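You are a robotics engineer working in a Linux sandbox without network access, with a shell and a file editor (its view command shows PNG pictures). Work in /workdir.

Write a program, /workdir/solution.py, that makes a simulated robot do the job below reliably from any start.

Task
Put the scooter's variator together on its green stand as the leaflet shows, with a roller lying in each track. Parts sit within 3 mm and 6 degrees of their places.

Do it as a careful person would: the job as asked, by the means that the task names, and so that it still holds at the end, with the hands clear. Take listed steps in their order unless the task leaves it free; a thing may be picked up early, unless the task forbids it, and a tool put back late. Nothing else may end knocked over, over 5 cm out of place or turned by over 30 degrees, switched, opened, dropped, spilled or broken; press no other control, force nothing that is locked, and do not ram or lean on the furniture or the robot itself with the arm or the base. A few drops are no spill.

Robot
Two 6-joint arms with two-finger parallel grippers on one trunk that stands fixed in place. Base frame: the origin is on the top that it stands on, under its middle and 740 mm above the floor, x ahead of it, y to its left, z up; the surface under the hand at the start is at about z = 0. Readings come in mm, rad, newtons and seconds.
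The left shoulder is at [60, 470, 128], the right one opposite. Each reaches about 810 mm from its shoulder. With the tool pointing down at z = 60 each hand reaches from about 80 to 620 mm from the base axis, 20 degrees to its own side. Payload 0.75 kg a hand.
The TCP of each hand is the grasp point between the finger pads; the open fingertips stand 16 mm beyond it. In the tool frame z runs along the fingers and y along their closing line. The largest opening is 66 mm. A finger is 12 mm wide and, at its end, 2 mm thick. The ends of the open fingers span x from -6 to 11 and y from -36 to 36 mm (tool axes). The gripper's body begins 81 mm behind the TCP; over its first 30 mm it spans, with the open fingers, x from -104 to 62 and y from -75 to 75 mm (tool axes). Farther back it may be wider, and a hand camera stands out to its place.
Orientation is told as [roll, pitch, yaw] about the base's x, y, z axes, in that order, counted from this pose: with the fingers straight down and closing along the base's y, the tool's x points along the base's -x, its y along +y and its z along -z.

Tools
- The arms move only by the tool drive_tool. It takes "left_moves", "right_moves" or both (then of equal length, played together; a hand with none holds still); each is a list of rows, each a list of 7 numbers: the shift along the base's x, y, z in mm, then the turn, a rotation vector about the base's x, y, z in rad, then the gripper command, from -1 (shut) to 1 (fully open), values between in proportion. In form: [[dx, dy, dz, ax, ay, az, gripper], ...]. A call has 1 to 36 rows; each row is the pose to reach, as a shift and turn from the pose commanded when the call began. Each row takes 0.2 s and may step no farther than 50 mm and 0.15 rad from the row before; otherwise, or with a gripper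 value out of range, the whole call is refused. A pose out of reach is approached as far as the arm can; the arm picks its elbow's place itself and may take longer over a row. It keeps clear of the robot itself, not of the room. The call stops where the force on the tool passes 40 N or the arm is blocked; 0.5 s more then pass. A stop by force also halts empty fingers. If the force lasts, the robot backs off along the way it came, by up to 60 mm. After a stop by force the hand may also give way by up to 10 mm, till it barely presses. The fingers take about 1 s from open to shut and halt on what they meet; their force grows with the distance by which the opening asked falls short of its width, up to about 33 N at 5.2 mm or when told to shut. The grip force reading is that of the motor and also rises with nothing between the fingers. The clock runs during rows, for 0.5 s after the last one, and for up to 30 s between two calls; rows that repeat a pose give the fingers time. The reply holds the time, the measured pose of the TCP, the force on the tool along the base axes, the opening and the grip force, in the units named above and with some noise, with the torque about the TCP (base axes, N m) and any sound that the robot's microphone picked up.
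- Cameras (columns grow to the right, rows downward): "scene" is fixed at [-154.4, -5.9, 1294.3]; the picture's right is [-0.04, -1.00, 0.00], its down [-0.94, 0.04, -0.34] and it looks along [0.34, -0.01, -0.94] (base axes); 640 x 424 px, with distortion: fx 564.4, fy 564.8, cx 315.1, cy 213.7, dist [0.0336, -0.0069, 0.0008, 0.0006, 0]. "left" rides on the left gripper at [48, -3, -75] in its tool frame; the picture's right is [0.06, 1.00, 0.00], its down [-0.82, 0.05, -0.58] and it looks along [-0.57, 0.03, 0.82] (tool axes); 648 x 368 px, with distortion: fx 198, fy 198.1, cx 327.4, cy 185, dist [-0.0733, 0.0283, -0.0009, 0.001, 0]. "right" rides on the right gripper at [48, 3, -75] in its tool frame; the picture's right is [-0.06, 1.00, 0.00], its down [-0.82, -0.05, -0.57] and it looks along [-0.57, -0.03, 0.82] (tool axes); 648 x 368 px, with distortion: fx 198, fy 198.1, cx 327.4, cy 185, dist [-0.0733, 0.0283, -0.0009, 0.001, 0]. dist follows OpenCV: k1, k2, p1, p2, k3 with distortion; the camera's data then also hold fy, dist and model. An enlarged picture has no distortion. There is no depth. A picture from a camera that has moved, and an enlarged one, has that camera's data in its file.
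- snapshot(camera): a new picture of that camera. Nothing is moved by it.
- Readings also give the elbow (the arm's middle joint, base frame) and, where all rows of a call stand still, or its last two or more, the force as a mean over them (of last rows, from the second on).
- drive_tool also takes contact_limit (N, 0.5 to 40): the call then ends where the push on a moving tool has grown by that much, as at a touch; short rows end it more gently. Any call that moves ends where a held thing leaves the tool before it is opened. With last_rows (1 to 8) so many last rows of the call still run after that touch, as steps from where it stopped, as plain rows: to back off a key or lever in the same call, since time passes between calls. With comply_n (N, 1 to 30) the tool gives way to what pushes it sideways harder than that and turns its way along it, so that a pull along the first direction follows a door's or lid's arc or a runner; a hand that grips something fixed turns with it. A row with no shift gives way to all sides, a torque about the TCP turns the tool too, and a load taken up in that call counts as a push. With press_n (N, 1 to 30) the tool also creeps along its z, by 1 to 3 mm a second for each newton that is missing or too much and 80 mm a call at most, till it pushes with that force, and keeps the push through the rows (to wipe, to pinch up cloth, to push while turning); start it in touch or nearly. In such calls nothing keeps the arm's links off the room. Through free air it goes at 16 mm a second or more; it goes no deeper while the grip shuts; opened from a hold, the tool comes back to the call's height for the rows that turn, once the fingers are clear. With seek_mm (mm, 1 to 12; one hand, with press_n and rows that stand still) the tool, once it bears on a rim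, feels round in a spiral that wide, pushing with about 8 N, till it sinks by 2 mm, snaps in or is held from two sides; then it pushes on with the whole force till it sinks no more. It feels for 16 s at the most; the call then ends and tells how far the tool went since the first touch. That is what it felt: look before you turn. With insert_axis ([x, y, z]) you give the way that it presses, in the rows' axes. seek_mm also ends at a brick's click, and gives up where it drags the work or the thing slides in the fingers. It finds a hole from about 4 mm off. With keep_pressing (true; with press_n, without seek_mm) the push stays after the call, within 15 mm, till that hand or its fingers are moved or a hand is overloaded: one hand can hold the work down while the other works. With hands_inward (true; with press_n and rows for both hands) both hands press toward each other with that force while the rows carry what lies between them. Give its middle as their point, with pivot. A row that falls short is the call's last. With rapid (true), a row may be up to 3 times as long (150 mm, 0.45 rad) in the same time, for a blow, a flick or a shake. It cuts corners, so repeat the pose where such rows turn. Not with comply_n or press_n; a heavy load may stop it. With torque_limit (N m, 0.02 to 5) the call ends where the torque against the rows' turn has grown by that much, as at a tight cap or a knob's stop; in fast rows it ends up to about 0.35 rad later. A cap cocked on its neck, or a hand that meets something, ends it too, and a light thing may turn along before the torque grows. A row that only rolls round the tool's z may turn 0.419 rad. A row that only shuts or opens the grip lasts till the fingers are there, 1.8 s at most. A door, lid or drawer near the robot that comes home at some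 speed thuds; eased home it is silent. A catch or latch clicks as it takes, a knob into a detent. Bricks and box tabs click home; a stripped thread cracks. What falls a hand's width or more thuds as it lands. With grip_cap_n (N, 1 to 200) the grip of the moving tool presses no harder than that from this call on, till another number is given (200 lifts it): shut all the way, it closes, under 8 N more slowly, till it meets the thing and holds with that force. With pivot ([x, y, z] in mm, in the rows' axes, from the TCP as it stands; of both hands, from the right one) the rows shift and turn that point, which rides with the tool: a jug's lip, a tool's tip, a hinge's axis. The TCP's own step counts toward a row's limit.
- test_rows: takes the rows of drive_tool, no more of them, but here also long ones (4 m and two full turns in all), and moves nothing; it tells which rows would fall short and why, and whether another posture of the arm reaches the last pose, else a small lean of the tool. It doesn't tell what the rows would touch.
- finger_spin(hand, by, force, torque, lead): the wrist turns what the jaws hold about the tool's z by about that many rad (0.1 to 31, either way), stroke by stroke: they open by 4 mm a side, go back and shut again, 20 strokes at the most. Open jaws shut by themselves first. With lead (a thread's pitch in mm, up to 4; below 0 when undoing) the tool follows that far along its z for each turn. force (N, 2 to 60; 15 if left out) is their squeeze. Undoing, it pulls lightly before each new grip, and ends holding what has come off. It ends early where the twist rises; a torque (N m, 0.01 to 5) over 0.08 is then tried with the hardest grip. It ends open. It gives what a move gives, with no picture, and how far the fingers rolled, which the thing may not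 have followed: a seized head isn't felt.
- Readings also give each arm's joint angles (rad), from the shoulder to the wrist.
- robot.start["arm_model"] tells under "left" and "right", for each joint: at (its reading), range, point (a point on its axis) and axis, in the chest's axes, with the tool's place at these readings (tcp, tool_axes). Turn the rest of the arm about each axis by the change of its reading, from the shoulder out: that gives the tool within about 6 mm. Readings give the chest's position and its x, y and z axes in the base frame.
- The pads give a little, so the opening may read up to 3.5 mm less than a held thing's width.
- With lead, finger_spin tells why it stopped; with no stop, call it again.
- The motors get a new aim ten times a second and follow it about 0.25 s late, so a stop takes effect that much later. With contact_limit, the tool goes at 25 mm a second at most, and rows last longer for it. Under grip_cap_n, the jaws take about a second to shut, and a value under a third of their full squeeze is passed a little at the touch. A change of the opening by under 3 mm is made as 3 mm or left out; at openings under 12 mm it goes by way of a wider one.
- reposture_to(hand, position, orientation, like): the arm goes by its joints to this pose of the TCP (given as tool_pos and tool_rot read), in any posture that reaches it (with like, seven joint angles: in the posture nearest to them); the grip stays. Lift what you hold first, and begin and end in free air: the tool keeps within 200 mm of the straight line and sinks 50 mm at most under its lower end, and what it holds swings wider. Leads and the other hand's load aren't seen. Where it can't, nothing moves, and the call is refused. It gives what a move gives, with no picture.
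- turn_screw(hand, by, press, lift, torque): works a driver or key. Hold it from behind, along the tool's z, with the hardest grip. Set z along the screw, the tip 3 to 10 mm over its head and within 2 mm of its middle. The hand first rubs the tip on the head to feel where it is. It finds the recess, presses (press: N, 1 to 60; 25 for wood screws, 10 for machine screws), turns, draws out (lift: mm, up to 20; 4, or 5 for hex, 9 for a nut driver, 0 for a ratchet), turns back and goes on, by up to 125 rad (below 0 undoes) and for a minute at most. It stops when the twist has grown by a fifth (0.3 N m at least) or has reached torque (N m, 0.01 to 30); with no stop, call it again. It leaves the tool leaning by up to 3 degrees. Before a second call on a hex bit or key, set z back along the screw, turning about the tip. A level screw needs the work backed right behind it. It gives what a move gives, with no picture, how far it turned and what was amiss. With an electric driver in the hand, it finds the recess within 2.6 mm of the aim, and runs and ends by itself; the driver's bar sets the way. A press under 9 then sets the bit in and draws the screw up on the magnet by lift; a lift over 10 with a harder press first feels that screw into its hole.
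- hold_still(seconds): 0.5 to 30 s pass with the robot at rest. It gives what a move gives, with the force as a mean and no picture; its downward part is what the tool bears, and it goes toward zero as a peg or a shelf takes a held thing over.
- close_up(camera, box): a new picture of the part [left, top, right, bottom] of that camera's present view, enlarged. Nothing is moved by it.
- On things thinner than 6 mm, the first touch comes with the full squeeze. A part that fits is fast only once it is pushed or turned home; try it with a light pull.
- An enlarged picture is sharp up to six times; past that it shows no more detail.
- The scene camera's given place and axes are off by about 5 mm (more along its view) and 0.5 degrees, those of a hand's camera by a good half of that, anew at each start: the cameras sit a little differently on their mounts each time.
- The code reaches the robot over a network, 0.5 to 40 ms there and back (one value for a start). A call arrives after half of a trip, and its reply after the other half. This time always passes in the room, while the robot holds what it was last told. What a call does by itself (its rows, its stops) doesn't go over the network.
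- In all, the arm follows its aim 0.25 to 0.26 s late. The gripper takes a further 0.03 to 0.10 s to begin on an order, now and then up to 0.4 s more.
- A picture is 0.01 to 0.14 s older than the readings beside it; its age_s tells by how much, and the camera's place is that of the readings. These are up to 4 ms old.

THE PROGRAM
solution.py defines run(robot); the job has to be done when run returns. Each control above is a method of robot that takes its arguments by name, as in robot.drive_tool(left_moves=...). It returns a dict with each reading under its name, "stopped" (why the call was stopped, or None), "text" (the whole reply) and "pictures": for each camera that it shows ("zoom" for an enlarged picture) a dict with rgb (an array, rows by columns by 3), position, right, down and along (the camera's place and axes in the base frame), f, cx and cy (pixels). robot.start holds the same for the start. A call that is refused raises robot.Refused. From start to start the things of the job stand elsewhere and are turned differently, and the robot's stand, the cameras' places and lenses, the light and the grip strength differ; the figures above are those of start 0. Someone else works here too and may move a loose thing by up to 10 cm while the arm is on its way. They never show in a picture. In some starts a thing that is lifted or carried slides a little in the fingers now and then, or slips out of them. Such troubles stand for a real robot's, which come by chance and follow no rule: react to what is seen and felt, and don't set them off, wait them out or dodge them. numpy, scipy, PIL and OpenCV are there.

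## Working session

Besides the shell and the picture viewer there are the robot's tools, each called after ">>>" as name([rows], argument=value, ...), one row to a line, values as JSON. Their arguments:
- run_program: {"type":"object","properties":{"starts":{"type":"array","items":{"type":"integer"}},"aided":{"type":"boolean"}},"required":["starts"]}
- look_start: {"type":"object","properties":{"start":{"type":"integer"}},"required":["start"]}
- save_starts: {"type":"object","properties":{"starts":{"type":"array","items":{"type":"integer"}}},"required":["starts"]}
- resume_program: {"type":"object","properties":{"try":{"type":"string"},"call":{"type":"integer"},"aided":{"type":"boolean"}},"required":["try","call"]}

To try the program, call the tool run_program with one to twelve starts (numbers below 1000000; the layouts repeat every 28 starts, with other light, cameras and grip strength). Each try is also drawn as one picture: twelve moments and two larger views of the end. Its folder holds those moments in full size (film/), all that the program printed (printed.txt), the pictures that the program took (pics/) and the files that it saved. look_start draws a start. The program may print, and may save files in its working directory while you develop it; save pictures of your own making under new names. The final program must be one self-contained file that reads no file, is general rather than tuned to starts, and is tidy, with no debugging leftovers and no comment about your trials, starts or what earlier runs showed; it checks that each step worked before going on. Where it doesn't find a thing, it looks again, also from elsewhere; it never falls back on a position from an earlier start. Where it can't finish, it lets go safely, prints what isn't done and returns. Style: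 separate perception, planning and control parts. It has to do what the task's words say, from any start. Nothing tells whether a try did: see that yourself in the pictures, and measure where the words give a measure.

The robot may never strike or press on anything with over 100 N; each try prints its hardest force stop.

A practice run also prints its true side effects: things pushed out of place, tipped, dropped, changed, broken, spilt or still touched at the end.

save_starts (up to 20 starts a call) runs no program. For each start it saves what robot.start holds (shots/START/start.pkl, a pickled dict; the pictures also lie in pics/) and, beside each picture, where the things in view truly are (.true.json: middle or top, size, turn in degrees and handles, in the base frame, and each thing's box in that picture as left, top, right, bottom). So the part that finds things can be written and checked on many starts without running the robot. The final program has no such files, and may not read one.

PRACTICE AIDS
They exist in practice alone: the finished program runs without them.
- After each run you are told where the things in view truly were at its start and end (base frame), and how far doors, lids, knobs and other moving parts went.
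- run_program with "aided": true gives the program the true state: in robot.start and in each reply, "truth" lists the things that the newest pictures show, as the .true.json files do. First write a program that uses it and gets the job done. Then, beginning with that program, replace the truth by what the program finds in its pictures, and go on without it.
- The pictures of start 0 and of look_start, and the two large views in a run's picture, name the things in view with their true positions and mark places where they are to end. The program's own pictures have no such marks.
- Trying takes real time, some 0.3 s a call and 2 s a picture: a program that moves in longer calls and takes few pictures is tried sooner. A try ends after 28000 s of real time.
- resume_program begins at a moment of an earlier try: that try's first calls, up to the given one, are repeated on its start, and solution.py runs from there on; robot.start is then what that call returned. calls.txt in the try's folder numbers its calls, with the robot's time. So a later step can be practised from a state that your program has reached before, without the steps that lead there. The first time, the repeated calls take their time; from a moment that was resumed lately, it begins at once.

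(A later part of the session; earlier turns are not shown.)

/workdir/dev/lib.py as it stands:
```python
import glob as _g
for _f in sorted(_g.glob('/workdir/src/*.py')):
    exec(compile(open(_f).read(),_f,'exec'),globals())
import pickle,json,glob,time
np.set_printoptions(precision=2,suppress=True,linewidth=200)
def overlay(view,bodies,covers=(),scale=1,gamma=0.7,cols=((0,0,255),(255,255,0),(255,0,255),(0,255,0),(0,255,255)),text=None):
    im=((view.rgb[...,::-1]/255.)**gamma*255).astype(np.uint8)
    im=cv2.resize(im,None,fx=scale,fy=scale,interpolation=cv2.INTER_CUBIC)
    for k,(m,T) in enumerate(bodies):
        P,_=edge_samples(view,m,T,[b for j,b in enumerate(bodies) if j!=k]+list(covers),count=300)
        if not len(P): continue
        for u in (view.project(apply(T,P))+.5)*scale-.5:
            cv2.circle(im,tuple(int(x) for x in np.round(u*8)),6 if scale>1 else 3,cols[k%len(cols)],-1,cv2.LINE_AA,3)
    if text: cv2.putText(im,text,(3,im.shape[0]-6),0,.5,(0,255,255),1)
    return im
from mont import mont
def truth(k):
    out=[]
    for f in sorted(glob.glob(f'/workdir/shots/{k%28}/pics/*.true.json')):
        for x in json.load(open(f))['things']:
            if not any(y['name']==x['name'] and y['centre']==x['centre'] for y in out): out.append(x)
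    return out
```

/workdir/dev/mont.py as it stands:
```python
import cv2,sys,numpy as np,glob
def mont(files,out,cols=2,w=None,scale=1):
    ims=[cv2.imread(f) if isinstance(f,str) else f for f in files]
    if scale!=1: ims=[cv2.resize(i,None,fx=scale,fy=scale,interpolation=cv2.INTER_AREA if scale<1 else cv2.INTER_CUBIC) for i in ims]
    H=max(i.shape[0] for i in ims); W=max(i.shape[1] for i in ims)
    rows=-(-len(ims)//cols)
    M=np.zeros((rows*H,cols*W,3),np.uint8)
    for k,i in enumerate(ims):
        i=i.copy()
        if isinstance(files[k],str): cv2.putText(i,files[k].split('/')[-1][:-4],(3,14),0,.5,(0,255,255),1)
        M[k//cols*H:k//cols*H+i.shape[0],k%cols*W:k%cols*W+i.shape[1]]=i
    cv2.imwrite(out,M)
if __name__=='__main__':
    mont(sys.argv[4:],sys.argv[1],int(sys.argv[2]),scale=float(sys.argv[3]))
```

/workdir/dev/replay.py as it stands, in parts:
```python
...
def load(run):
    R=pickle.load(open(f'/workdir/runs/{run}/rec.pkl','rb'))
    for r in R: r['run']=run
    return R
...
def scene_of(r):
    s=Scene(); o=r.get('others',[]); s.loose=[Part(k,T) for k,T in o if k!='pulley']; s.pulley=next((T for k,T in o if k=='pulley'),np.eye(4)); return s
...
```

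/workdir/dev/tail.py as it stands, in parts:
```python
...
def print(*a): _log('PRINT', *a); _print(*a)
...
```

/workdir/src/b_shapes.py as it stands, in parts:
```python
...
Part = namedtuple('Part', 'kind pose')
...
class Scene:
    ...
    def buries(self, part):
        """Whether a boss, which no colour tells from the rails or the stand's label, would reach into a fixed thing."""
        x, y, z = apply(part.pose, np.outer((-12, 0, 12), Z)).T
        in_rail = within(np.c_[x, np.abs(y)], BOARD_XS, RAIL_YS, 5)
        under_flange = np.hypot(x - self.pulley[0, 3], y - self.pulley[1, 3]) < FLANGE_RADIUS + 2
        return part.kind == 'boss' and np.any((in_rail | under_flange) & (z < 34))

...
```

```bash
cd /workdir && cat src/j_job.py
```

```text
# ----------------------------------------------------------------------------------------------
# Control: getting about and looking
# ----------------------------------------------------------------------------------------------

# Looks for the pulley: target in the robot's frame, distance, yaw.
OVERVIEWS = (((300, -130, 0), 360, 0), ((260, -60, 0), 310, 10), ((340, -230, 0), 330, 20), ((300, -130, 0), 300, 90))
# Looks at the pulley: distance, yaw, slant.
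SIGHTS = {'right': ((220, 70, 30), (200, 150, 10), (200, -60, 10)), 'left': ((330, -70, 40), (360, -92, 52))}
# Looks into the pulley: distance, yaw, slant.
INSPECTIONS = ((135, 50, 0), (135, 140, 12), (135, -30, 12))
# Looks over the work top: arm, target in the robot's frame, distance, yaw, slant.
OUTLOOKS = ([(0, (280, y, 0), 340, 90, slant) for y, slant in ((-30, 15), (-200, 5), (-370, 0))]
            + [(1, (280, y, 0), 340, -90, slant) for y, slant in ((130, 5), (290, 0))])
FURTHER_OUTLOOKS = [(int(y > 0), (x, y, 0), 280, yaw, slant) for y in (-320, -180, -40, 100, 240, 380)
                    for x, yaw, slant in ((430, 0, 25), (130, -110 * np.sign(y), 20))]


class Scout:
    """Moves the arms clear of all things, and keeps the scene up to date with what their cameras show."""

    def __init__(self, robot):
        self.robot, self.calibration, self.scene = robot, Calibration(robot.start), Scene()
        self.arms = [Arm(robot, side, self.calibration) for side in SIDES]
        self.busy, self.letdowns, self.pulley_lost, self.searched = None, [], False, False

    def terrain(self, without=None):
        return Terrain(self.calibration.base, self.scene, without)

    def way(self, arm, goal, opening=0.):
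        way = route(arm, self.terrain(), arm.hand(), goal, max(opening, arm.width), arm.load())
        if way is None:
            raise Trouble(f'there is no free way for the {arm.side} hand')
        return way

    def use(self, arm):
        """Gets the other arm out of the way."""
        other = self.busy
        if other not in (None, arm) and np.linalg.norm((other.hand() - other.rest())[:3, 3]) > 30:
            other.go(*self.way(other, other.rest(), other.opening))
        self.busy = arm

    def travel(self, arm, goal):
        """Takes the open hand to a pose in free air; tells whether it got there."""
        if arm.joints_for(goal) is None:
            return False
        self.use(arm)
        try:
            way = self.way(arm, goal, FULL_OPENING if arm.hand()[2, 3] > 95 else 0)
            if not arm.accepts(*way):
                return False
            arm.go(*way)
            if arm.opening < FULL_OPENING:
                arm.grip(FULL_OPENING)
        except Trouble:
            arm.back_off()
            return False
        return True

    def get_bearings(self):
        """Finds the pulley and the fingers, and from those how the arms truly stand; then the parts."""
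        right, left = self.arms
        left.jump(left.posture(left.rest()))
        for target, distance, yaw in OVERVIEWS:
            right.jump(right.posture(vantage(right, apply(self.calibration.base, target), distance, yaw, 5)))
            right.settle()
            overview, joints = right.look(), right.q
            if self.take_sighting(right, *self.spot_pulley(right, overview)):
                break
        else:
            raise Trouble('the pulley was not found')
        for arm in self.arms:
            self.calibrate(arm)
            if arm is right:
                overview.pose = right.camera(joints)
                self.scene.leaflet = find_leaflet(overview)
            self.survey([outlook for outlook in OUTLOOKS if self.arms[outlook[0]] is arm])

    def calibrate(self, arm):
        """Sights the pulley and the fingers from several sides, and from further ones till enough sightings agree."""
        sights, calibration = SIGHTS[arm.side], self.calibration
        wanted = len(sights) + (arm is self.arms[0])
        for distance, yaw, slant in sights + tuple((d + 20, yaw + 12, slant + 6) for d, yaw, slant in sights):
            if calibration.agreeing(arm.side) < wanted and self.travel(arm, vantage(arm, 50 * Z, distance, yaw, slant)):
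                view = arm.look(45 * Z, 70)
                self.take_sighting(arm, view, find_pulley(view, np.eye(4)))
                arm.measure_fingers()
        if calibration.agreeing(arm.side) < wanted - 1:
            raise Trouble(f'the {arm.side} camera does not make out the pulley')

    def spot_pulley(self, arm, overview, mesh=PULLEY):
        """A closer view of the green stand that an overview shows, and the pulley's fit in it."""
        stand = find_stand(overview, self.calibration.base)
        view = arm.look(stand + 40 * Z, 100)
        return view, find_pulley(view, pose(point=stand), np.radians(np.arange(0, 360, 10)), mesh)

    def take_sighting(self, arm, view, fit):
        if is_pulley(fit):
            self.calibration.add(arm.side, arm.q, inv(fit.pose) @ view.pose)
        return is_pulley(fit)

    def follow_pulley(self, arm):
        """Notes where the pulley, which may have been shifted, stands now as seen from the hand."""
        scene, held = self.scene, [part.kind for part in arm.load()]
        view = arm.look(apply(scene.pulley, PULLEY_MIDDLE), max([55] + [2 * RADII[kind] for kind in held]))
        others = scene.bodies()[1:] + [(MESHES[part.kind], arm.hand() @ part.pose) for part in arm.load()]
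        maybe_lidded = 'plate' in scene.missing() and 'plate' not in held
        fit = track_pulley(view, scene.pulley, others, [PULLEY] + [LIDDED_PULLEY] * maybe_lidded)
        self.pulley_lost = not is_pulley(fit)
        if self.pulley_lost:
            raise Trouble('the pulley is not where it was')
        scene.pulley = levelled(fit.pose, PULLEY_MIDDLE)

    def seek_pulley(self):
        """Looks from high up for the pulley when it has been moved far."""
        arm, base = self.arms[0], self.calibration.base
        for target, distance, yaw in [(apply(inv(base), self.scene.pulley[:3, 3]), 330, 20), *OVERVIEWS]:
            if self.travel(arm, vantage(arm, apply(base, target), distance, yaw, 5)):
                _, fit = self.spot_pulley(arm, arm.look(), LIDDED_PULLEY)
                if is_pulley(fit):
                    self.scene.pulley, self.pulley_lost = levelled(fit.pose, PULLEY_MIDDLE), False
                    return
        raise Trouble('the pulley was not found again')

    def doubts(self, point):
        """How often a part was expected here in vain or gave trouble."""
        return sum(np.linalg.norm((point - other)[:2]) < 15 for other in self.letdowns)

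    def is_news(self, point):
        """Whether a part could lie here that is not known yet."""
        x, y, _ = apply(inv(self.calibration.base), point)
        known = any(np.linalg.norm((point - part.pose[:3, 3])[:2]) < RADII[part.kind] + 6 for part in self.scene.parts())
        return (x > -110 and abs(y) < 540 and np.hypot(x, y) > 50 and not known and self.doubts(point) < 4
                and not self.scene.on_leaflet(point) and not (self.scene.on_stand(point) and not self.letdowns))

    def scan(self, arm, target, radius, leaning):
        """Takes a closer look at each spot that may be a missing part, lying squarely or also `leaning`."""
        scene = self.scene
        if scene.leaflet is None:
            scene.leaflet = find_leaflet(arm.look())
        wide = arm.look(target, radius)
        for kind in NEEDED:
            spots = [spot for spot in find_spots(wide, kind, target, 280) if self.is_news(spot)]
            for spot in spots[:NEEDED[kind] + 3]:
                kinds = [k for k in dict.fromkeys((kind, 'boss')) if k in scene.missing()]
                if kinds and self.is_news(spot):
                    view = arm.look(spot, RADII[kind] + 30)
                    part = next(filter(None, (recognise(view, k, spot, scene) for k in kinds)), None)
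                    if part is None and 'plate' in kinds and scene.on_stand(spot):
                        part = find_leaning(view, 'plate', view.at_height(spot, 42), scene)
                    elif part is None and kind in kinds and leaning:
                        part = find_leaning(view, kind, view.at_height(spot, 14), scene)
                    if (part and self.is_news(part.pose[:3, 3]) and not scene.buries(part)
                            and not scene.is_in_line(part, view.pose[:3, 3])):
                        scene.loose.append(part)

    def survey(self, outlooks, leaning=False):
        """Looks for missing parts from one outlook after the other until none is missing."""
        for index, target, distance, yaw, slant in outlooks:
            arm, target = self.arms[index], apply(self.calibration.base, target)
            if self.scene.missing() and self.travel(arm, vantage(arm, target, distance, yaw, slant, 7)):
                self.scan(arm, target, 0.46 * distance, leaning)

    def search(self):
        """Looks for what is missing, first round the place where something last went wrong and in the pulley."""
        if self.letdowns:
            target = apply(inv(self.calibration.base), self.letdowns[-1]) * [1, 1, 0]
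            index = int(target[1] > 0)
            yaw = np.degrees(heading(target - self.arms[index].chain.points[1]))
            self.survey([(index, target, 290, yaw + turn, 20) for turn in (0, 60)])
            self.search_pulley()
        self.survey(OUTLOOKS + FURTHER_OUTLOOKS)
        if self.scene.missing():
            # The missing part may have knocked another away and lie in its place.
            self.scene.loose = self.scene.strays()
            self.survey(OUTLOOKS + FURTHER_OUTLOOKS)
        self.survey(OUTLOOKS + FURTHER_OUTLOOKS, leaning=True)
        self.searched = True

    def look_into_pulley(self, sight):
        """Takes the seating hand to a sight of the pulley (None: where it is); tells whether it got there."""
        arm = self.arms[0]
        there = sight is None or self.travel(arm, vantage(arm, apply(self.scene.pulley, PULLEY_MIDDLE), *sight))
        if there:
            self.follow_pulley(arm)
        return there

    def search_pulley(self):
        """Looks whether a missing part has fallen into a seat or lies astray in the pulley."""
        arm, scene = self.arms[0], self.scene
        for sight in INSPECTIONS:
            if scene.missing() and self.look_into_pulley(sight):
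                for index in scene.vacant():
                    if SEATS[index].kind in scene.missing():
                        self.check_seat(index)
                for kind in scene.missing():
                    fits = [find_stray(arm.look(spot, RADII[kind] + 14), kind, spot, scene)
                            for spot in stray_spots(arm.look(apply(scene.pulley, 62 * Z), 55), kind, scene)]
                    fits = [fit for fit in fits if fit and self.doubts(fit.pose[:3, 3]) < 6]
                    if fits:
                        scene.loose.append(Part(kind, max(fits, key=evidence).pose))

    def check_seat(self, index):
        scene, seat = self.scene, self.scene.seat(index)
        scene.seated.discard(index)
        if is_seated(self.arms[0].look(seat.pose[:3, 3], RADII[seat.kind] + 10), seat, scene.bodies()):
            scene.seated.add(index)

    def inspect(self, indices, sights):
        """Checks these seats from one sight after the other till all are seen filled."""
        for sight in sights:
            if indices and self.look_into_pulley(sight):
                for index in indices:
                    self.check_seat(index)
                indices = [index for index in indices if index not in self.scene.seated]
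        if indices:
            self.letdowns.append(self.scene.pulley[:3, 3])
            raise Trouble(f'a {SEATS[indices[0]].kind} is not seen in its seat')


# ----------------------------------------------------------------------------------------------
# Control: the job, step by step
# ----------------------------------------------------------------------------------------------

# In the pulley the fingertips stay above `lowest_tips` and open by `spare`, clear of its bush, stops and ribs.
# A part has most play if it is aimed `outward` of its seat by so much, as it enters and as it ends.
Fitting = namedtuple('Fitting', 'lowest_tips spare outward')
FITTINGS = {'boss': Fitting(55.7, 4, (0, 0)), 'roller': Fitting(59.3, 2.4, (0.8, 0.8)),
            'slide': Fitting(59.3, 3.5, (-0.7, 0.2)), 'plate': Fitting(66, 5, (0, 0)), 'collar': Fitting(74, 5, (0, 0))}


class Job(Scout):
    def choose_plan(self, part, seat, approved=None):
        """The best plan that the robot accepts, for the arm of one `approved` before, and the way to its start."""
        terrain = self.terrain()
        planner = Planner(self.arms, self.terrain(part), part, max(self.doubts(part.pose[:3, 3]) - 1, 0))
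        plans = (plan for plan in planner.plans(seat) if approved is None or plan.arm is approved.arm)
        for plan in islice(plans, 120):
            arm, hand, load = plan.arm, plan.grasp.hand, [Part(part.kind, inv(plan.grasp.hand) @ part.pose)]
            onward = route(arm, planner.terrain, raised(hand, HOVER + 10), raised(plan.hover, 12), plan.grasp.width, load)
            if onward:
                self.use(arm)
                hover = hover_for(arm, plan.grasp)
                way = route(arm, terrain, arm.hand(), raised(hover, 12), plan.grasp.opening + 8)
                known = approved and is_near(hand, approved.grasp.hand, 3, 0.1)
                if way and (known or arm.accepts(*way, hover, hand)):
                    return plan, way
        self.scene.forget(part)
        raise Trouble(f'there is no way to take a {part.kind}')

    def reach_for(self, part, seat):
        """Brings a hand over a part and looks at it from there; gives the part as seen and the plan for it."""
        last = None
        for _ in range(6):
            plan, way = self.choose_plan(part, seat, last)
            arm, hover, middle = plan.arm, hover_for(plan.arm, plan.grasp), part.pose[:3, 3]
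            if last and is_near(arm.hand(), hover, 12, 0.3):
                return part, plan
            arm.opening = plan.grasp.opening + 8
            arm.come_down(*way[:-1], hover)
            self.scene.forget(part)
            seen = find_again(arm.look(middle, RADII[part.kind] + 12), part, self.scene)
            if seen is None:
                raise Trouble(f'a {part.kind} is not where it was')
            part, last = seen, plan
            self.scene.loose.append(part)
        raise Trouble(f'a {part.kind} looks different each time')

    def pick(self, arm, part, grasp):
        arm.opening = grasp.opening
        arm.align(hover_for(arm, grasp), TIPS, 0.9)
        arm.touch_down(grasp.hand)
        if arm.height_over(grasp.hand, TIPS) > 3.5:
            raise Trouble(f'the fingers do not get round a {part.kind}')
        if np.linalg.norm(arm.miss(grasp.hand, TIPS, arm.q)[:2]) > 1.5:
            arm.trim(grasp.hand, TIPS, arm.q)
        arm.grip(0)
        if not -4.5 < arm.width - grasp.width < 2.5:
            arm.grip(grasp.opening)
            raise Trouble(f'the fingers missed a {part.kind}')
        self.scene.forget(part)
        arm.held, arm.grasp = Part(part.kind, inv(grasp.hand) @ part.pose), grasp
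        outward = self.scene.out_from_under(part) + off_mast(arm, grasp.hand)[:2]
        if outward.any():
            arm.go(shift(*outward, 4) @ arm.hand(), slow=100)
        arm.lift(HOVER + 10)

    def carry(self, arm, hover):
        """Brings the held part to hover somewhere, and looks how it lies in the fingers there."""
        arm.come_down(*self.way(arm, raised(hover, 12))[:-1], hover)
        if not arm.look_at_held():
            raise Trouble(f'a {arm.held.kind} is not in the hand as it should be')

    def put_down(self, arm, release):
        arm.touch_down(raised(release, -0.5))
        self.scene.loose.append(arm.let_go(7))
        arm.lift(HOVER + 15)

    def take_aim(self, arm, index):
        """The hand's pose, turned much as it is, that seats the held part in the pulley as that is seen now."""
        self.follow_pulley(arm)
        return min(seatings(self.scene.seat(index), arm.held.pose),
                   key=lambda hand: np.linalg.norm(rotvec(inv(hand) @ arm.hand())))

    def push_home(self, arm, seat, release):
        """Feeds the held part in and lowers it as far as the fingers may go; tells whether it got there."""
        lowest_tips, _, outward = FITTINGS[seat.kind]
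        entering, ending = (shift(*by * seat.pose[:3, 0]) @ release for by in outward)
        nose = arm.held.pose[:3, 3] + 19 * Z * (seat.kind == 'boss')
        end = max(lowest_tips - release[2, 3], -0.5)
        entered = raised(entering, seat.entry - 6 if seat.entry - 9 > end else end)
        arm.align(raised(entering, seat.entry - 1.5), nose, 0.4, 6)
        arm.dip(entered, nose)
        if not arm.ease_in(entered, nose):
            return False
        if seat.entry - 9 > end:
            arm.lower(raised(ending, end), nose)
            arm.ease_in(raised(ending, end), nose)
        arm.look_at_held(self.scene.bodies())
        return lies_in(seat, arm.hand() @ arm.held.pose, max(end, 0) + 3.5, 9)

    def insert(self, arm, index):
        kind, _, entry = SEATS[index]
        release = self.take_aim(arm, index)
        for _ in range(4):
            arm.come_down(raised(release, entry + 4.5))
            if not arm.look_at_held():
                raise Trouble(f'the {kind} is not in the hand as it should be')
            release = self.take_aim(arm, index)
            if self.push_home(arm, self.scene.seat(index), release):
                break
            arm.go(raised(arm.hand(), release[2, 3] + entry + 8 - arm.hand()[2, 3]), slow=100)
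        else:
            raise Trouble(f'the {kind} does not go in')
        arm.let_go(FITTINGS[kind].spare)
        arm.go(raised(arm.hand(), 16), raised(arm.hand(), 40))
        self.inspect([index], (None, *INSPECTIONS))

    def advance(self, index):
        """Seats a part, or else turns one, brings it nearer or takes a stray one out of the pulley."""
        if self.pulley_lost:
            self.seek_pulley()
        if not self.searched or all(part.kind != SEATS[index].kind for part in self.scene.loose):
            self.search()
        if index in self.scene.seated:
            return
        seat = self.scene.seat(index)
        candidates = self.scene.strays() or [part for part in self.scene.loose if part.kind == seat.kind]
        if not candidates:
            self.letdowns = self.letdowns[-1:] or [self.scene.pulley[:3, 3]]
            raise Trouble(f'no loose {seat.kind} is in sight')
        part = min(candidates, key=lambda part: 100 * self.doubts(part.pose[:3, 3])
                   + np.linalg.norm((part.pose[:3, 3] - self.arms[0].shoulder())[:2]))
        where = part.pose[:3, 3]
        self.letdowns.append(where)
        part, plan = self.reach_for(part, seat)
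        self.pick(plan.arm, part, plan.grasp)
        self.letdowns = [point for point in self.letdowns if np.linalg.norm((point - where)[:2]) > 15]
        arm = plan.arm
        self.carry(arm, plan.hover)
        if plan.spot is None:
            self.insert(arm, index)
        else:
            self.put_down(arm, resting(*arm.held, arm.hand()[:3, :3], plan.spot))

    def recover(self):
        """Gets the busy hand empty and into free air."""
        arm, self.searched = self.busy, False
        where = arm.hand()[:3, 3]
        arm.back_off()
        for part in self.scene.strays():
            self.scene.forget(part)
        if arm.held and arm.width < 5:
            self.letdowns.append(where)
            arm.held = None
        if arm.held:
            planner = Planner(self.arms, self.terrain(), Part(arm.held.kind, arm.hand() @ arm.held.pose))
            spots = planner.free_spots(arm, True) + planner.free_spots(arm, False)
            ends = (planner.set_down(arm, arm.held.pose, arm.grasp.lean, arm.grasp.opening, spots, drop)
                    for drop in (0, 3, 8))
            release, _ = next(filter(None, ends), (None, None))
            if release is None:
                raise Trouble(f'there is no place to set the {arm.held.kind} down')
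            arm.come_down(*self.way(arm, raised(release, 22))[:-1], raised(release, 10))
            self.put_down(arm, release)

    def attempt(self, step, *arguments):
        """Runs a step; tells whether it worked."""
        try:
            step(*arguments)
        except (Trouble, self.robot.Refused) as trouble:
            print('Setback:', trouble)
            return False
        return True

    def assemble(self):
        """Fills the seats in the leaflet's order, and looks over all that the plate will hide before it goes on."""
        setbacks, inspected = [0] * len(SEATS), False
        for _ in range(90):
            index = min(self.scene.vacant(), default=None)
            if index is None or setbacks[index] > 8:
                return
            if SEATS[index].kind == 'plate' and not inspected and not self.pulley_lost:
                worked = inspected = self.attempt(self.inspect, range(index), INSPECTIONS)
            else:
                worked = self.attempt(self.advance, index)
            setbacks[index] += not worked
            if not worked and not any(self.attempt(self.recover) for _ in range(3)):
                return

    def withdraw(self):
        """Lets go, low over whatever is beneath, of a part that is still held, and takes the hand away."""
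        arm = self.busy
        if arm and arm.held:
            points = apply(arm.hand() @ arm.held.pose, MESHES[arm.held.kind].vertices)
            self.put_down(arm, raised(arm.hand(), -self.terrain().headroom(points, 2).min()))
        self.use(None)


def run(robot):
    job = Job(robot)
    if any(job.attempt(job.get_bearings) for _ in range(3)):
        job.assemble()
    job.attempt(job.withdraw)
    undone = [SEATS[index].kind for index in job.scene.vacant()]
    print('Not done; still to be fitted: ' + ', '.join(undone) if undone else 'The variator is put together.')
```

```bash
cd /workdir && cat dev/build.py dev/tail.py dev/x_drop3.py dev/replay.py; ls runs | tail -30
```

```text
import glob,sys
src='\n\n'.join(open(f).read().rstrip('\n')+'\n' for f in sorted(glob.glob('/workdir/src/*.py')))
if 'final' not in sys.argv: src+=open('/workdir/dev/tail.py').read()
for a in sys.argv[1:]:
    if a.endswith('.py'): src+=open(a).read()
open('/workdir/solution.py','w').write(src); compile(src,'solution.py','exec'); print(src.count('\n'),'lines')


# ================= DEV TAIL =================
import time as _t, pickle as _p, traceback as _tb, sys as _sys
np.set_printoptions(precision=2, suppress=True, linewidth=220)
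_LOG = {'t0': _t.time(), 'n': 0, 'time': 0, 'rec': []}
def _log(*a):
    with open('log.txt', 'a') as f: f.write('%3d %5.0f ' % (_LOG['n'], _LOG['time']) + ' '.join(str(x) for x in a) + '\n')
class _Spy:
    def __init__(s, r): s._r = r; s.start = r.start; s.Refused = r.Refused
    def __getattr__(s, n):
        f = getattr(s._r, n)
        def g(**k):
            _LOG['n'] += 1
            r = f(**k)
            _LOG['time'] = r.get('time_s', _LOG['time']); _LOG['last'] = r
            if r.get('stopped'): _log('STOPPED', r['stopped'])
            if n != 'test_rows' and 'out of reach' in r.get('text', ''): _log('SHORT', [k for k in r if 'reach' in k], r['text'].split('out of reach')[-1][:130])
            if n == 'test_rows' and 'every row is in reach' not in r['text']: _log('test_rows', r['text'].split('(')[-1][:90].replace('\n', ' | '))
            snd = [l for l in r.get('text', '').split('\n') if 'sound' in l.lower() or 'heard' in l.lower()]
            if snd: _log('SOUND', snd)
            return r
        return g
def _vw(v): return dict(n=v.n, pose=v.pose, f=v.f, centre=v.centre, dist=v.dist, width=v.width, hic=v.covers[0][1])
def _wrap(owner, name, after):
    f = getattr(owner, name) if isinstance(owner, type) else owner[name]
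    def g(*a, **k):
        r = f(*a, **k); after(r, *a, **k); return r
    setattr(owner, name, g) if isinstance(owner, type) else owner.__setitem__(name, g)
def _f(v, n=1): return '(' + ','.join('%.*f' % (n, x) for x in v) + ')'
def _d(a): return np.degrees(a)
def _parts(o): return [(next((k for k, m in MESHES.items() if m is b[0]), 'pulley'), b[1]) for b in o]
def _look(v, arm, *a): v.n = _LOG['n']; v.width = arm.width; _LOG['view'] = v
_wrap(Arm, 'look', _look)
def _rec(r, v, kind, spot, scene, known=None):
    _LOG['rec'].append(dict(op='rec', view=_vw(v), kind=kind, spot=spot, known=known, out=r and r.pose, others=_parts(scene.bodies())))
    _log('rec' if known is None else 'hov', kind, _f(spot, 0), '->', None if r is None else (_f(r.pose[:3, 3]) + ' z' + _f(r.pose[:3, 2]) + ' yaw %.0f' % _d(heading(r.pose[:, 0]))), 'fit %.2f %d col %.2f' % _LOG['fit'])
_wrap(globals(), 'recognise', _rec)
_wrap(globals(), 'is_part', lambda r, c, fit: _LOG.__setitem__('fit', (fit.score, fit.count, c) if fit else (0, 0, 0)))
def _held(r, v, kind, hand, exp, others, rad):
    _LOG['rec'].append(dict(op='held', view=_vw(v), kind=kind, hand=hand, exp=exp, out=None if r is None else hand @ r))
    _log('held' + '@' * bool(others), kind, None if r is None else ('d' + _f(r[:3, 3] - exp[:3, 3]) + ' turn' + _f(_d(rotvec(r @ inv(exp))))), 'w', v.width, 'best %.2f' % max(_LOG['m'][-(2 if kind == 'roller' else 6):]))
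_wrap(globals(), 'find_held', _held)
_wrap(globals(), 'match', lambda r, *a, **k: (_LOG.setdefault('m', []).append(r.score), _LOG.__setitem__('mf', r), _LOG.setdefault('mfs', []).append(r)))
def _seated(r, v, seat, others):
    f = max(_LOG['mfs'][-2:], key=lambda f: f.score); _LOG['rec'].append(dict(op='seat', view=_vw(v), kind=seat.kind, seat=seat.pose, out=f.pose, ok=r, others=_parts(others)))
    _log('seat', seat.kind, r, _f(pose_step(inv(seat.pose) @ f.pose)[3:]), _f(_d(rotvec(inv(seat.pose) @ f.pose))), 'best %.2f n %d' % (f.score, f.count))
_wrap(globals(), 'is_seated', _seated)
def _stray(r, v, kind, spot, scene, known=None):
    _LOG['rec'].append(dict(op='stray', view=_vw(v), kind=kind, spot=spot, known=known, out=r and r.pose, others=_parts(scene.bodies()), seated=set(scene.seated)))
    _log('stray' if known is None else 'hovstray', kind, _f(spot, 0), '->', None if r is None else (_f(r.pose[:3, 3]) + ' z' + _f(r.pose[:3, 2])), 'fit %.2f %d col %.2f' % _LOG['fit'])
_wrap(globals(), 'find_stray', _stray)
def _again(r, v, part, scene):
    if on_pulley(part.pose[:3, 3]): _LOG['fit'] = (_LOG['refit'].score, _LOG['refit'].count, 0); _stray(r, v, part.kind, part.pose[:3, 3], scene, part.pose)
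_wrap(globals(), 'find_again', _again); _wrap(globals(), 'refit', lambda r, *a: _LOG.__setitem__('refit', r))
def _leaf(r, v): _LOG['rec'].append(dict(op='leaf', view=_vw(v), out=r)); _log('leaflet', None if r is None else (r[:2, 3], _d(rotvec(r))[2]))
_wrap(globals(), 'find_leaflet', _leaf)
_wrap(globals(), 'find_fingers', lambda r, *a: _log('fingers %.2f' % r.score, inv(r.pose)[:3, 3]))
def _sight(r, job, arm, v, fit):
    _LOG['rec'].append(dict(op='sight', view=_vw(v), kind='pulley', out=fit.pose))
    res = job.calibration.misfit(*job.calibration.sightings[-1])[0] * Calibration.NOISE if r else None
    _log('sight', arm.side, r, '%.2f %d' % (fit.score, fit.count), 'miss', apply(fit.pose, [0, 0, 60]) - [0, 0, 60], _d(rotvec(fit.pose)), 'left', None if res is None else res[3:], 'all', _f([np.linalg.norm(job.calibration.misfit(*s)[0]) for s in job.calibration.sightings]))
_wrap(Scout, 'take_sighting', _sight)
def _tp(r, v, place, others, meshes):
    _LOG['tp'] = r; _LOG['rec'].append(dict(op='track', view=_vw(v), kind='pulley', out=r.pose, place=place, others=_parts(others)))
    if not is_pulley(r): _log(' LOST %.2f %d' % (r.score, r.count))
_wrap(globals(), 'track_pulley', _tp)
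def _fp(r, job, arm):
    f = _LOG['tp']
    _log(' pulley', _f(job.scene.pulley[:3, 3]), '%.1f' % _d(heading(job.scene.pulley[:, 0])), '%.2f %d' % (f.score, f.count))
_wrap(Scout, 'follow_pulley', _fp)
def _plan(r, job, part, seat, *a):
    p = r[0]; _log('PLAN', part.kind, p.arm.side, 'lean %.0f open %.0f cost %.2f' % (_d(p.grasp.lean), p.grasp.opening, p.grasp.cost), 'tips', _f(p.grasp.hand[:3, 3], 0), 'spot', p.spot is not None and _f(p.spot, 0), 'way', len(r[1]))
_wrap(Job, 'choose_plan', _plan)
_wrap(Arm, 'come_down', lambda r, arm, *g: _log(' down', _f(arm.hand()[:3, 3] - g[-1][:3, 3]), 'bias', _f(arm.bias * 1000, 0)))
def _st(name): return lambda r, arm, g, p, *a: _log(' ' + name, _f(apply(arm.hand(), p) - apply(g, p)), 'z %.1f' % arm.hand()[2, 3], 'F', _f(_LOG['last'][arm.side + '_force'], 0))
_wrap(Arm, 'align', lambda r, arm, g, p, tol, over=0: _log(' align', _f(arm.miss(g, p, arm.dipped(arm.height_over(g, p) * (over > 0)))), '%.1f' % arm.height_over(g, p), _f(_d(rotvec(arm.hand() @ inv(g))))))
_wrap(Arm, 'trim', lambda r, arm, g, p, q: _log(' trim', _f(arm.miss(g, p, np.r_[q[:3], arm.q[3:]]), 2)))
_wrap(Arm, 'lower', _st('lower')); _wrap(Arm, 'dip', _st('dip'))
def _sw(r, arm, q, swing, pace, count):
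    if pace < 3: _log(' SWAY', swing, 'z %.1f' % arm.hand()[2, 3], _f((arm.hand() - arm.hand(q))[:3, 3]))
_wrap(Arm, 'sway', _sw)
_wrap(Job, 'push_home', lambda r, job, arm, seat, rel: _log(' HOME', seat.kind, r))
_wrap(Arm, 'send', lambda r, arm, c: _LOG.setdefault('sends', []).append((_LOG['n'], arm.side, np.array(c), arm.q, arm.bias.copy(), np.r_[_LOG['last'][arm.side + '_moment'], _LOG['last'][arm.side + '_force']])))
_wrap(Arm, 'grip', lambda r, arm, o: _log(' grip %.1f -> %.1f' % (o, arm.width)))
_print = print
def print(*a): _log('PRINT', *a); _print(*a)
_run = run
def run(robot):
    try: _run(_Spy(robot))
    except Exception: _log(_tb.format_exc()); _print(_tb.format_exc()[-700:])
    _p.dump(_LOG['rec'], open('rec.pkl', 'wb')); _p.dump(_LOG.get('sends'), open('sends.pkl', 'wb')); _log('END real %.0f' % (_t.time() - _LOG['t0']))


# ---- fault injection (dev only): the fingers let go at a random row of lifting and carrying ----
_X = {'left': None, 'rows': None}
_send0, _lift0 = Arm.send, Arm.lift
def _x_lift(arm, by):
    if _X['left'] is None:
        _X['rng'] = np.random.default_rng(int(abs(arm.robot.start['right_tool_pos'][0] * 10 + arm.robot.start['pictures']['scene']['position'][0] * 1000)) + _SALT)
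        _X['left'] = dict(_P)
    if arm.held and _X['rows'] is None and _X['left'].get(arm.held.kind, 0) > 0 and by == HOVER + 10:
        _X['rows'] = int(_X['rng'].integers(3, 26)); _X['kind'] = arm.held.kind
    _lift0(arm, by)
def _x_send(arm, commands):
    if not arm.held: _X['rows'] = None
    if arm.held and _X['rows'] is not None:
        rows = arm.rows_for(commands)
        P = np.array([arm.hand(q)[:3, 3] for q in rows])
        moving = np.nonzero(np.linalg.norm(np.diff(P[:, :2], axis=0), axis=1) > 10)[0]
        if len(moving) > 1:
            rng = _X['rng']
            near = [k for k in moving if 20 < np.hypot(*P[k + 1, :2]) < 100]
            k = int(rng.choice(near if near and rng.random() < 0.65 else moving)) + 1
            _X['rows'] = None; _X['left'][arm.held.kind] -= 1
            rows = rows[:min(k + 2, 34)]; side = arm.side
            moves = arm.moves_to(map(arm.chain.forward, rows))
            for row in moves[side + '_moves'][max(k - 1, 0):]: row[6] = float(2 * (arm.grasp.width + 7) / FULL_OPENING - 1)
            moves[side + '_moves'].append(list(moves[side + '_moves'][-1]))
            _log('INJECT drop', arm.held.kind, _f((arm.hand(rows[min(k, len(rows) - 1)]) @ arm.held.pose)[:3, 3], 0))
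            reply = arm.robot.drive_tool(**moves); arm.note(reply)
            arm.command = rows[-1] if not reply['stopped'] else arm.q + arm.resistance(arm.q)[0]
            arm.opening = 0; _send0(arm, [arm.command])
            arm.command = arm.q + arm.resistance(arm.q)[0]
            raise Trouble('injected')
    _send0(arm, commands)
Arm.lift, Arm.send = _x_lift, _x_send
_SALT, _P = 6, dict(boss=2, plate=2, collar=2)
_truth_seen = {}
_get0 = _Spy.__getattr__
def _x_get(s, n):
    g = _get0(s, n)
    def h(**k):
        r = g(**k)
        for t in r.get('truth') or []:
            name = t.get('name', '?')
            if any(w in name for w in ('boss', 'plate', 'collar')) and n != 'drive_tool':
                m = np.array(t['centre'], float)
                if np.linalg.norm(m - _truth_seen.get(name, np.zeros(3))) > 2 and not (_LOG.get('job') and any(a.held for a in _LOG['job'].arms)):
                    _truth_seen[name] = m
                    _log('   TRUE', name, _f(apply(_LOG['job'].calibration.base, m), 0) if _LOG.get('job') else m, {k: v for k, v in t.items() if 'tilt' in k or 'lean' in k})
        return r
    return h
_Spy.__getattr__ = _x_get
_wrap(Scout, '__init__', lambda r, job, robot: _LOG.__setitem__('job', job))
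from lib import *
import sys,os
def load(run):
    R=pickle.load(open(f'/workdir/runs/{run}/rec.pkl','rb'))
    for r in R: r['run']=run
    return R
import functools
@functools.lru_cache(None)
def pics(run):
    calls=[int(l.split()[0]) for l in open(f'/workdir/runs/{run}/calls.txt') if l.split()[-1] in('close_up','snapshot')]
    fs=sorted((f for f in glob.glob(f'/workdir/runs/{run}/pics/*.png') if not os.path.basename(f).startswith('000')),key=lambda f:int(os.path.basename(f).split('_')[0]))
    assert len(fs)==len(calls),(len(fs),len(calls))
    return dict(zip(calls,fs))
def view_of(r):
    d=r['view']; f=pics(r['run'])[d['n']]
    P=d['pose']; v=View(dict(rgb=cv2.imread(f)[...,::-1].copy(),f=d['f'][0],fy=d['f'][1],cx=d['centre'][0],cy=d['centre'][1],dist=d['dist'],position=P[:3,3],right=P[:3,0],down=P[:3,1],along=P[:3,2]))
    v.covers=[(finger_mesh(d['width']),d['hic'])]; return v
def M(kind): return PULLEY if kind=='pulley' else MESHES[kind]
def others_of(r): return [(M(k),T) for k,T in r.get('others',[])]
def scene_of(r):
    s=Scene(); o=r.get('others',[]); s.loose=[Part(k,T) for k,T in o if k!='pulley']; s.pulley=next((T for k,T in o if k=='pulley'),np.eye(4)); return s
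def draw(r,v=None,out='same',text=''):
    v=v or view_of(r); out=r['out'] if isinstance(out,str) else out
    b=[(M(r['kind']),inv(v.pose)@out)] if out is not None and 'kind' in r else []
    im=overlay(v,b,v.covers+[(m,inv(v.pose)@T) for m,T in others_of(r)],text=f"{r['run']} {r['view']['n']} {r['op']} {r.get('kind')} {text}")
    if 'spot' in r: cv2.drawMarker(im,tuple(int(x) for x in v.pixels_of(r['spot'])),(255,0,255),cv2.MARKER_CROSS,10)
    return im
if __name__=='__main__':
    ims=[]
    for a in sys.argv[1:]:
        run,ns=a.split(':'); R=load(run)
        for n in map(int,ns.split(',')):
            rs=[r for r in R if r['view']['n']==n]; r=next((r for r in rs if r['out'] is not None),rs[0]); ims.append(draw(r))
    mont(ims,'/tmp/a.png',3,scale=0.8)
048_start327
048_start328
048_start329
048_start330
048_start331
048_start332
049_start0
049_start1
049_start10
049_start11
049_start2
049_start3
049_start4
049_start5
049_start6
049_start7
049_start8
049_start9
050_start12
050_start13
050_start14
050_start15
050_start16
050_start17
050_start18
050_start19
050_start20
050_start21
050_start22
050_start23
```

```bash
cd /workdir && cat dev/lib.py | head -40; cat > dev/t_bury.py <<'E'
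from replay import *
import glob,os
tot=0;bad=[]
for d in sorted(glob.glob('/workdir/runs/0[345]*')):
    run=os.path.basename(d)
    if not os.path.exists(d+'/rec.pkl'): continue
    try: R=load(run)
    except Exception as e: continue
    for r in R:
        if r['op']=='rec' and r['kind']=='boss' and r['out'] is not None:
            tot+=1
            s=scene_of(r)
            if s.buries(Part('boss',r['out'])): bad.append((run,r['view']['n'],r['known'] is not None,np.round(r['out'][:3,3]),np.round(r['out'][:3,2],1)))
print(tot)
for b in bad: print(b)
E
cd dev && python t_bury.py
```

```text
import glob as _g
for _f in sorted(_g.glob('/workdir/src/*.py')):
    exec(compile(open(_f).read(),_f,'exec'),globals())
import pickle,json,glob,time
np.set_printoptions(precision=2,suppress=True,linewidth=200)
def overlay(view,bodies,covers=(),scale=1,gamma=0.7,cols=((0,0,255),(255,255,0),(255,0,255),(0,255,0),(0,255,255)),text=None):
    im=((view.rgb[...,::-1]/255.)**gamma*255).astype(np.uint8)
    im=cv2.resize(im,None,fx=scale,fy=scale,interpolation=cv2.INTER_CUBIC)
    for k,(m,T) in enumerate(bodies):
        P,_=edge_samples(view,m,T,[b for j,b in enumerate(bodies) if j!=k]+list(covers),count=300)
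        if not len(P): continue
        for u in (view.project(apply(T,P))+.5)*scale-.5:
            cv2.circle(im,tuple(int(x) for x in np.round(u*8)),6 if scale>1 else 3,cols[k%len(cols)],-1,cv2.LINE_AA,3)
    if text: cv2.putText(im,text,(3,im.shape[0]-6),0,.5,(0,255,255),1)
    return im
from mont import mont
def truth(k):
    out=[]
    for f in sorted(glob.glob(f'/workdir/shots/{k%28}/pics/*.true.json')):
        for x in json.load(open(f))['things']:
            if not any(y['name']==x['name'] and y['centre']==x['centre'] for y in out): out.append(x)
    return out
432
('043_start275', 453, False, array([-100.,  306.,   14.]), array([1. , 0. , 0.1]))
('043_start275', 919, False, array([-101.,  306.,   15.]), array([1. , 0. , 0.1]))
('043_start275', 922, True, array([-94., 317.,   6.]), array([ 0.,  1., -0.]))
('046_start302', 70, False, array([-102.,  297.,   22.]), array([ 0.9, -0.3,  0.2]))
('049_start7', 75, False, array([ 82., 293.,  25.]), array([-1. ,  0.2, -0.1]))
('050_start12', 88, False, array([-22., -57.,  30.]), array([0., 1., 0.]))
('050_start12', 116, False, array([-22., -57.,  30.]), array([0., 1., 0.]))
('050_start16', 186, False, array([-52., -30.,  31.]), array([ 1. ,  0. , -0.1]))
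('050_start16', 195, True, array([-51., -35.,  28.]), array([ 1., -0.,  0.]))
('050_start16', 913, False, array([-52., -30.,  30.]), array([ 1. ,  0. , -0.1]))
('050_start16', 1637, False, array([-52., -30.,  29.]), array([ 1. ,  0. , -0.1]))
('050_start16', 1760, False, array([-53., -30.,  30.]), array([ 1. ,  0. , -0.1]))
('050_start16', 1885, False, array([-52., -30.,  32.]), array([ 1. ,  0. , -0.1]))
('050_start21', 136, False, array([-50., -30.,  30.]), array([ 1. ,  0. , -0.1]))
('050_start21', 139, True, array([-51., -26.,  30.]), array([ 1., -0.,  0.]))
('050_start21', 152, True, array([-50., -29.,  22.]), array([ 1. , -0. ,  0.2]))
('050_start21', 177, False, array([-102.,  294.,   26.]), array([ 1., -0., -0.]))
('050_start21', 245, False, array([-55., 309.,  13.]), array([ 1.,  0., -0.]))
```

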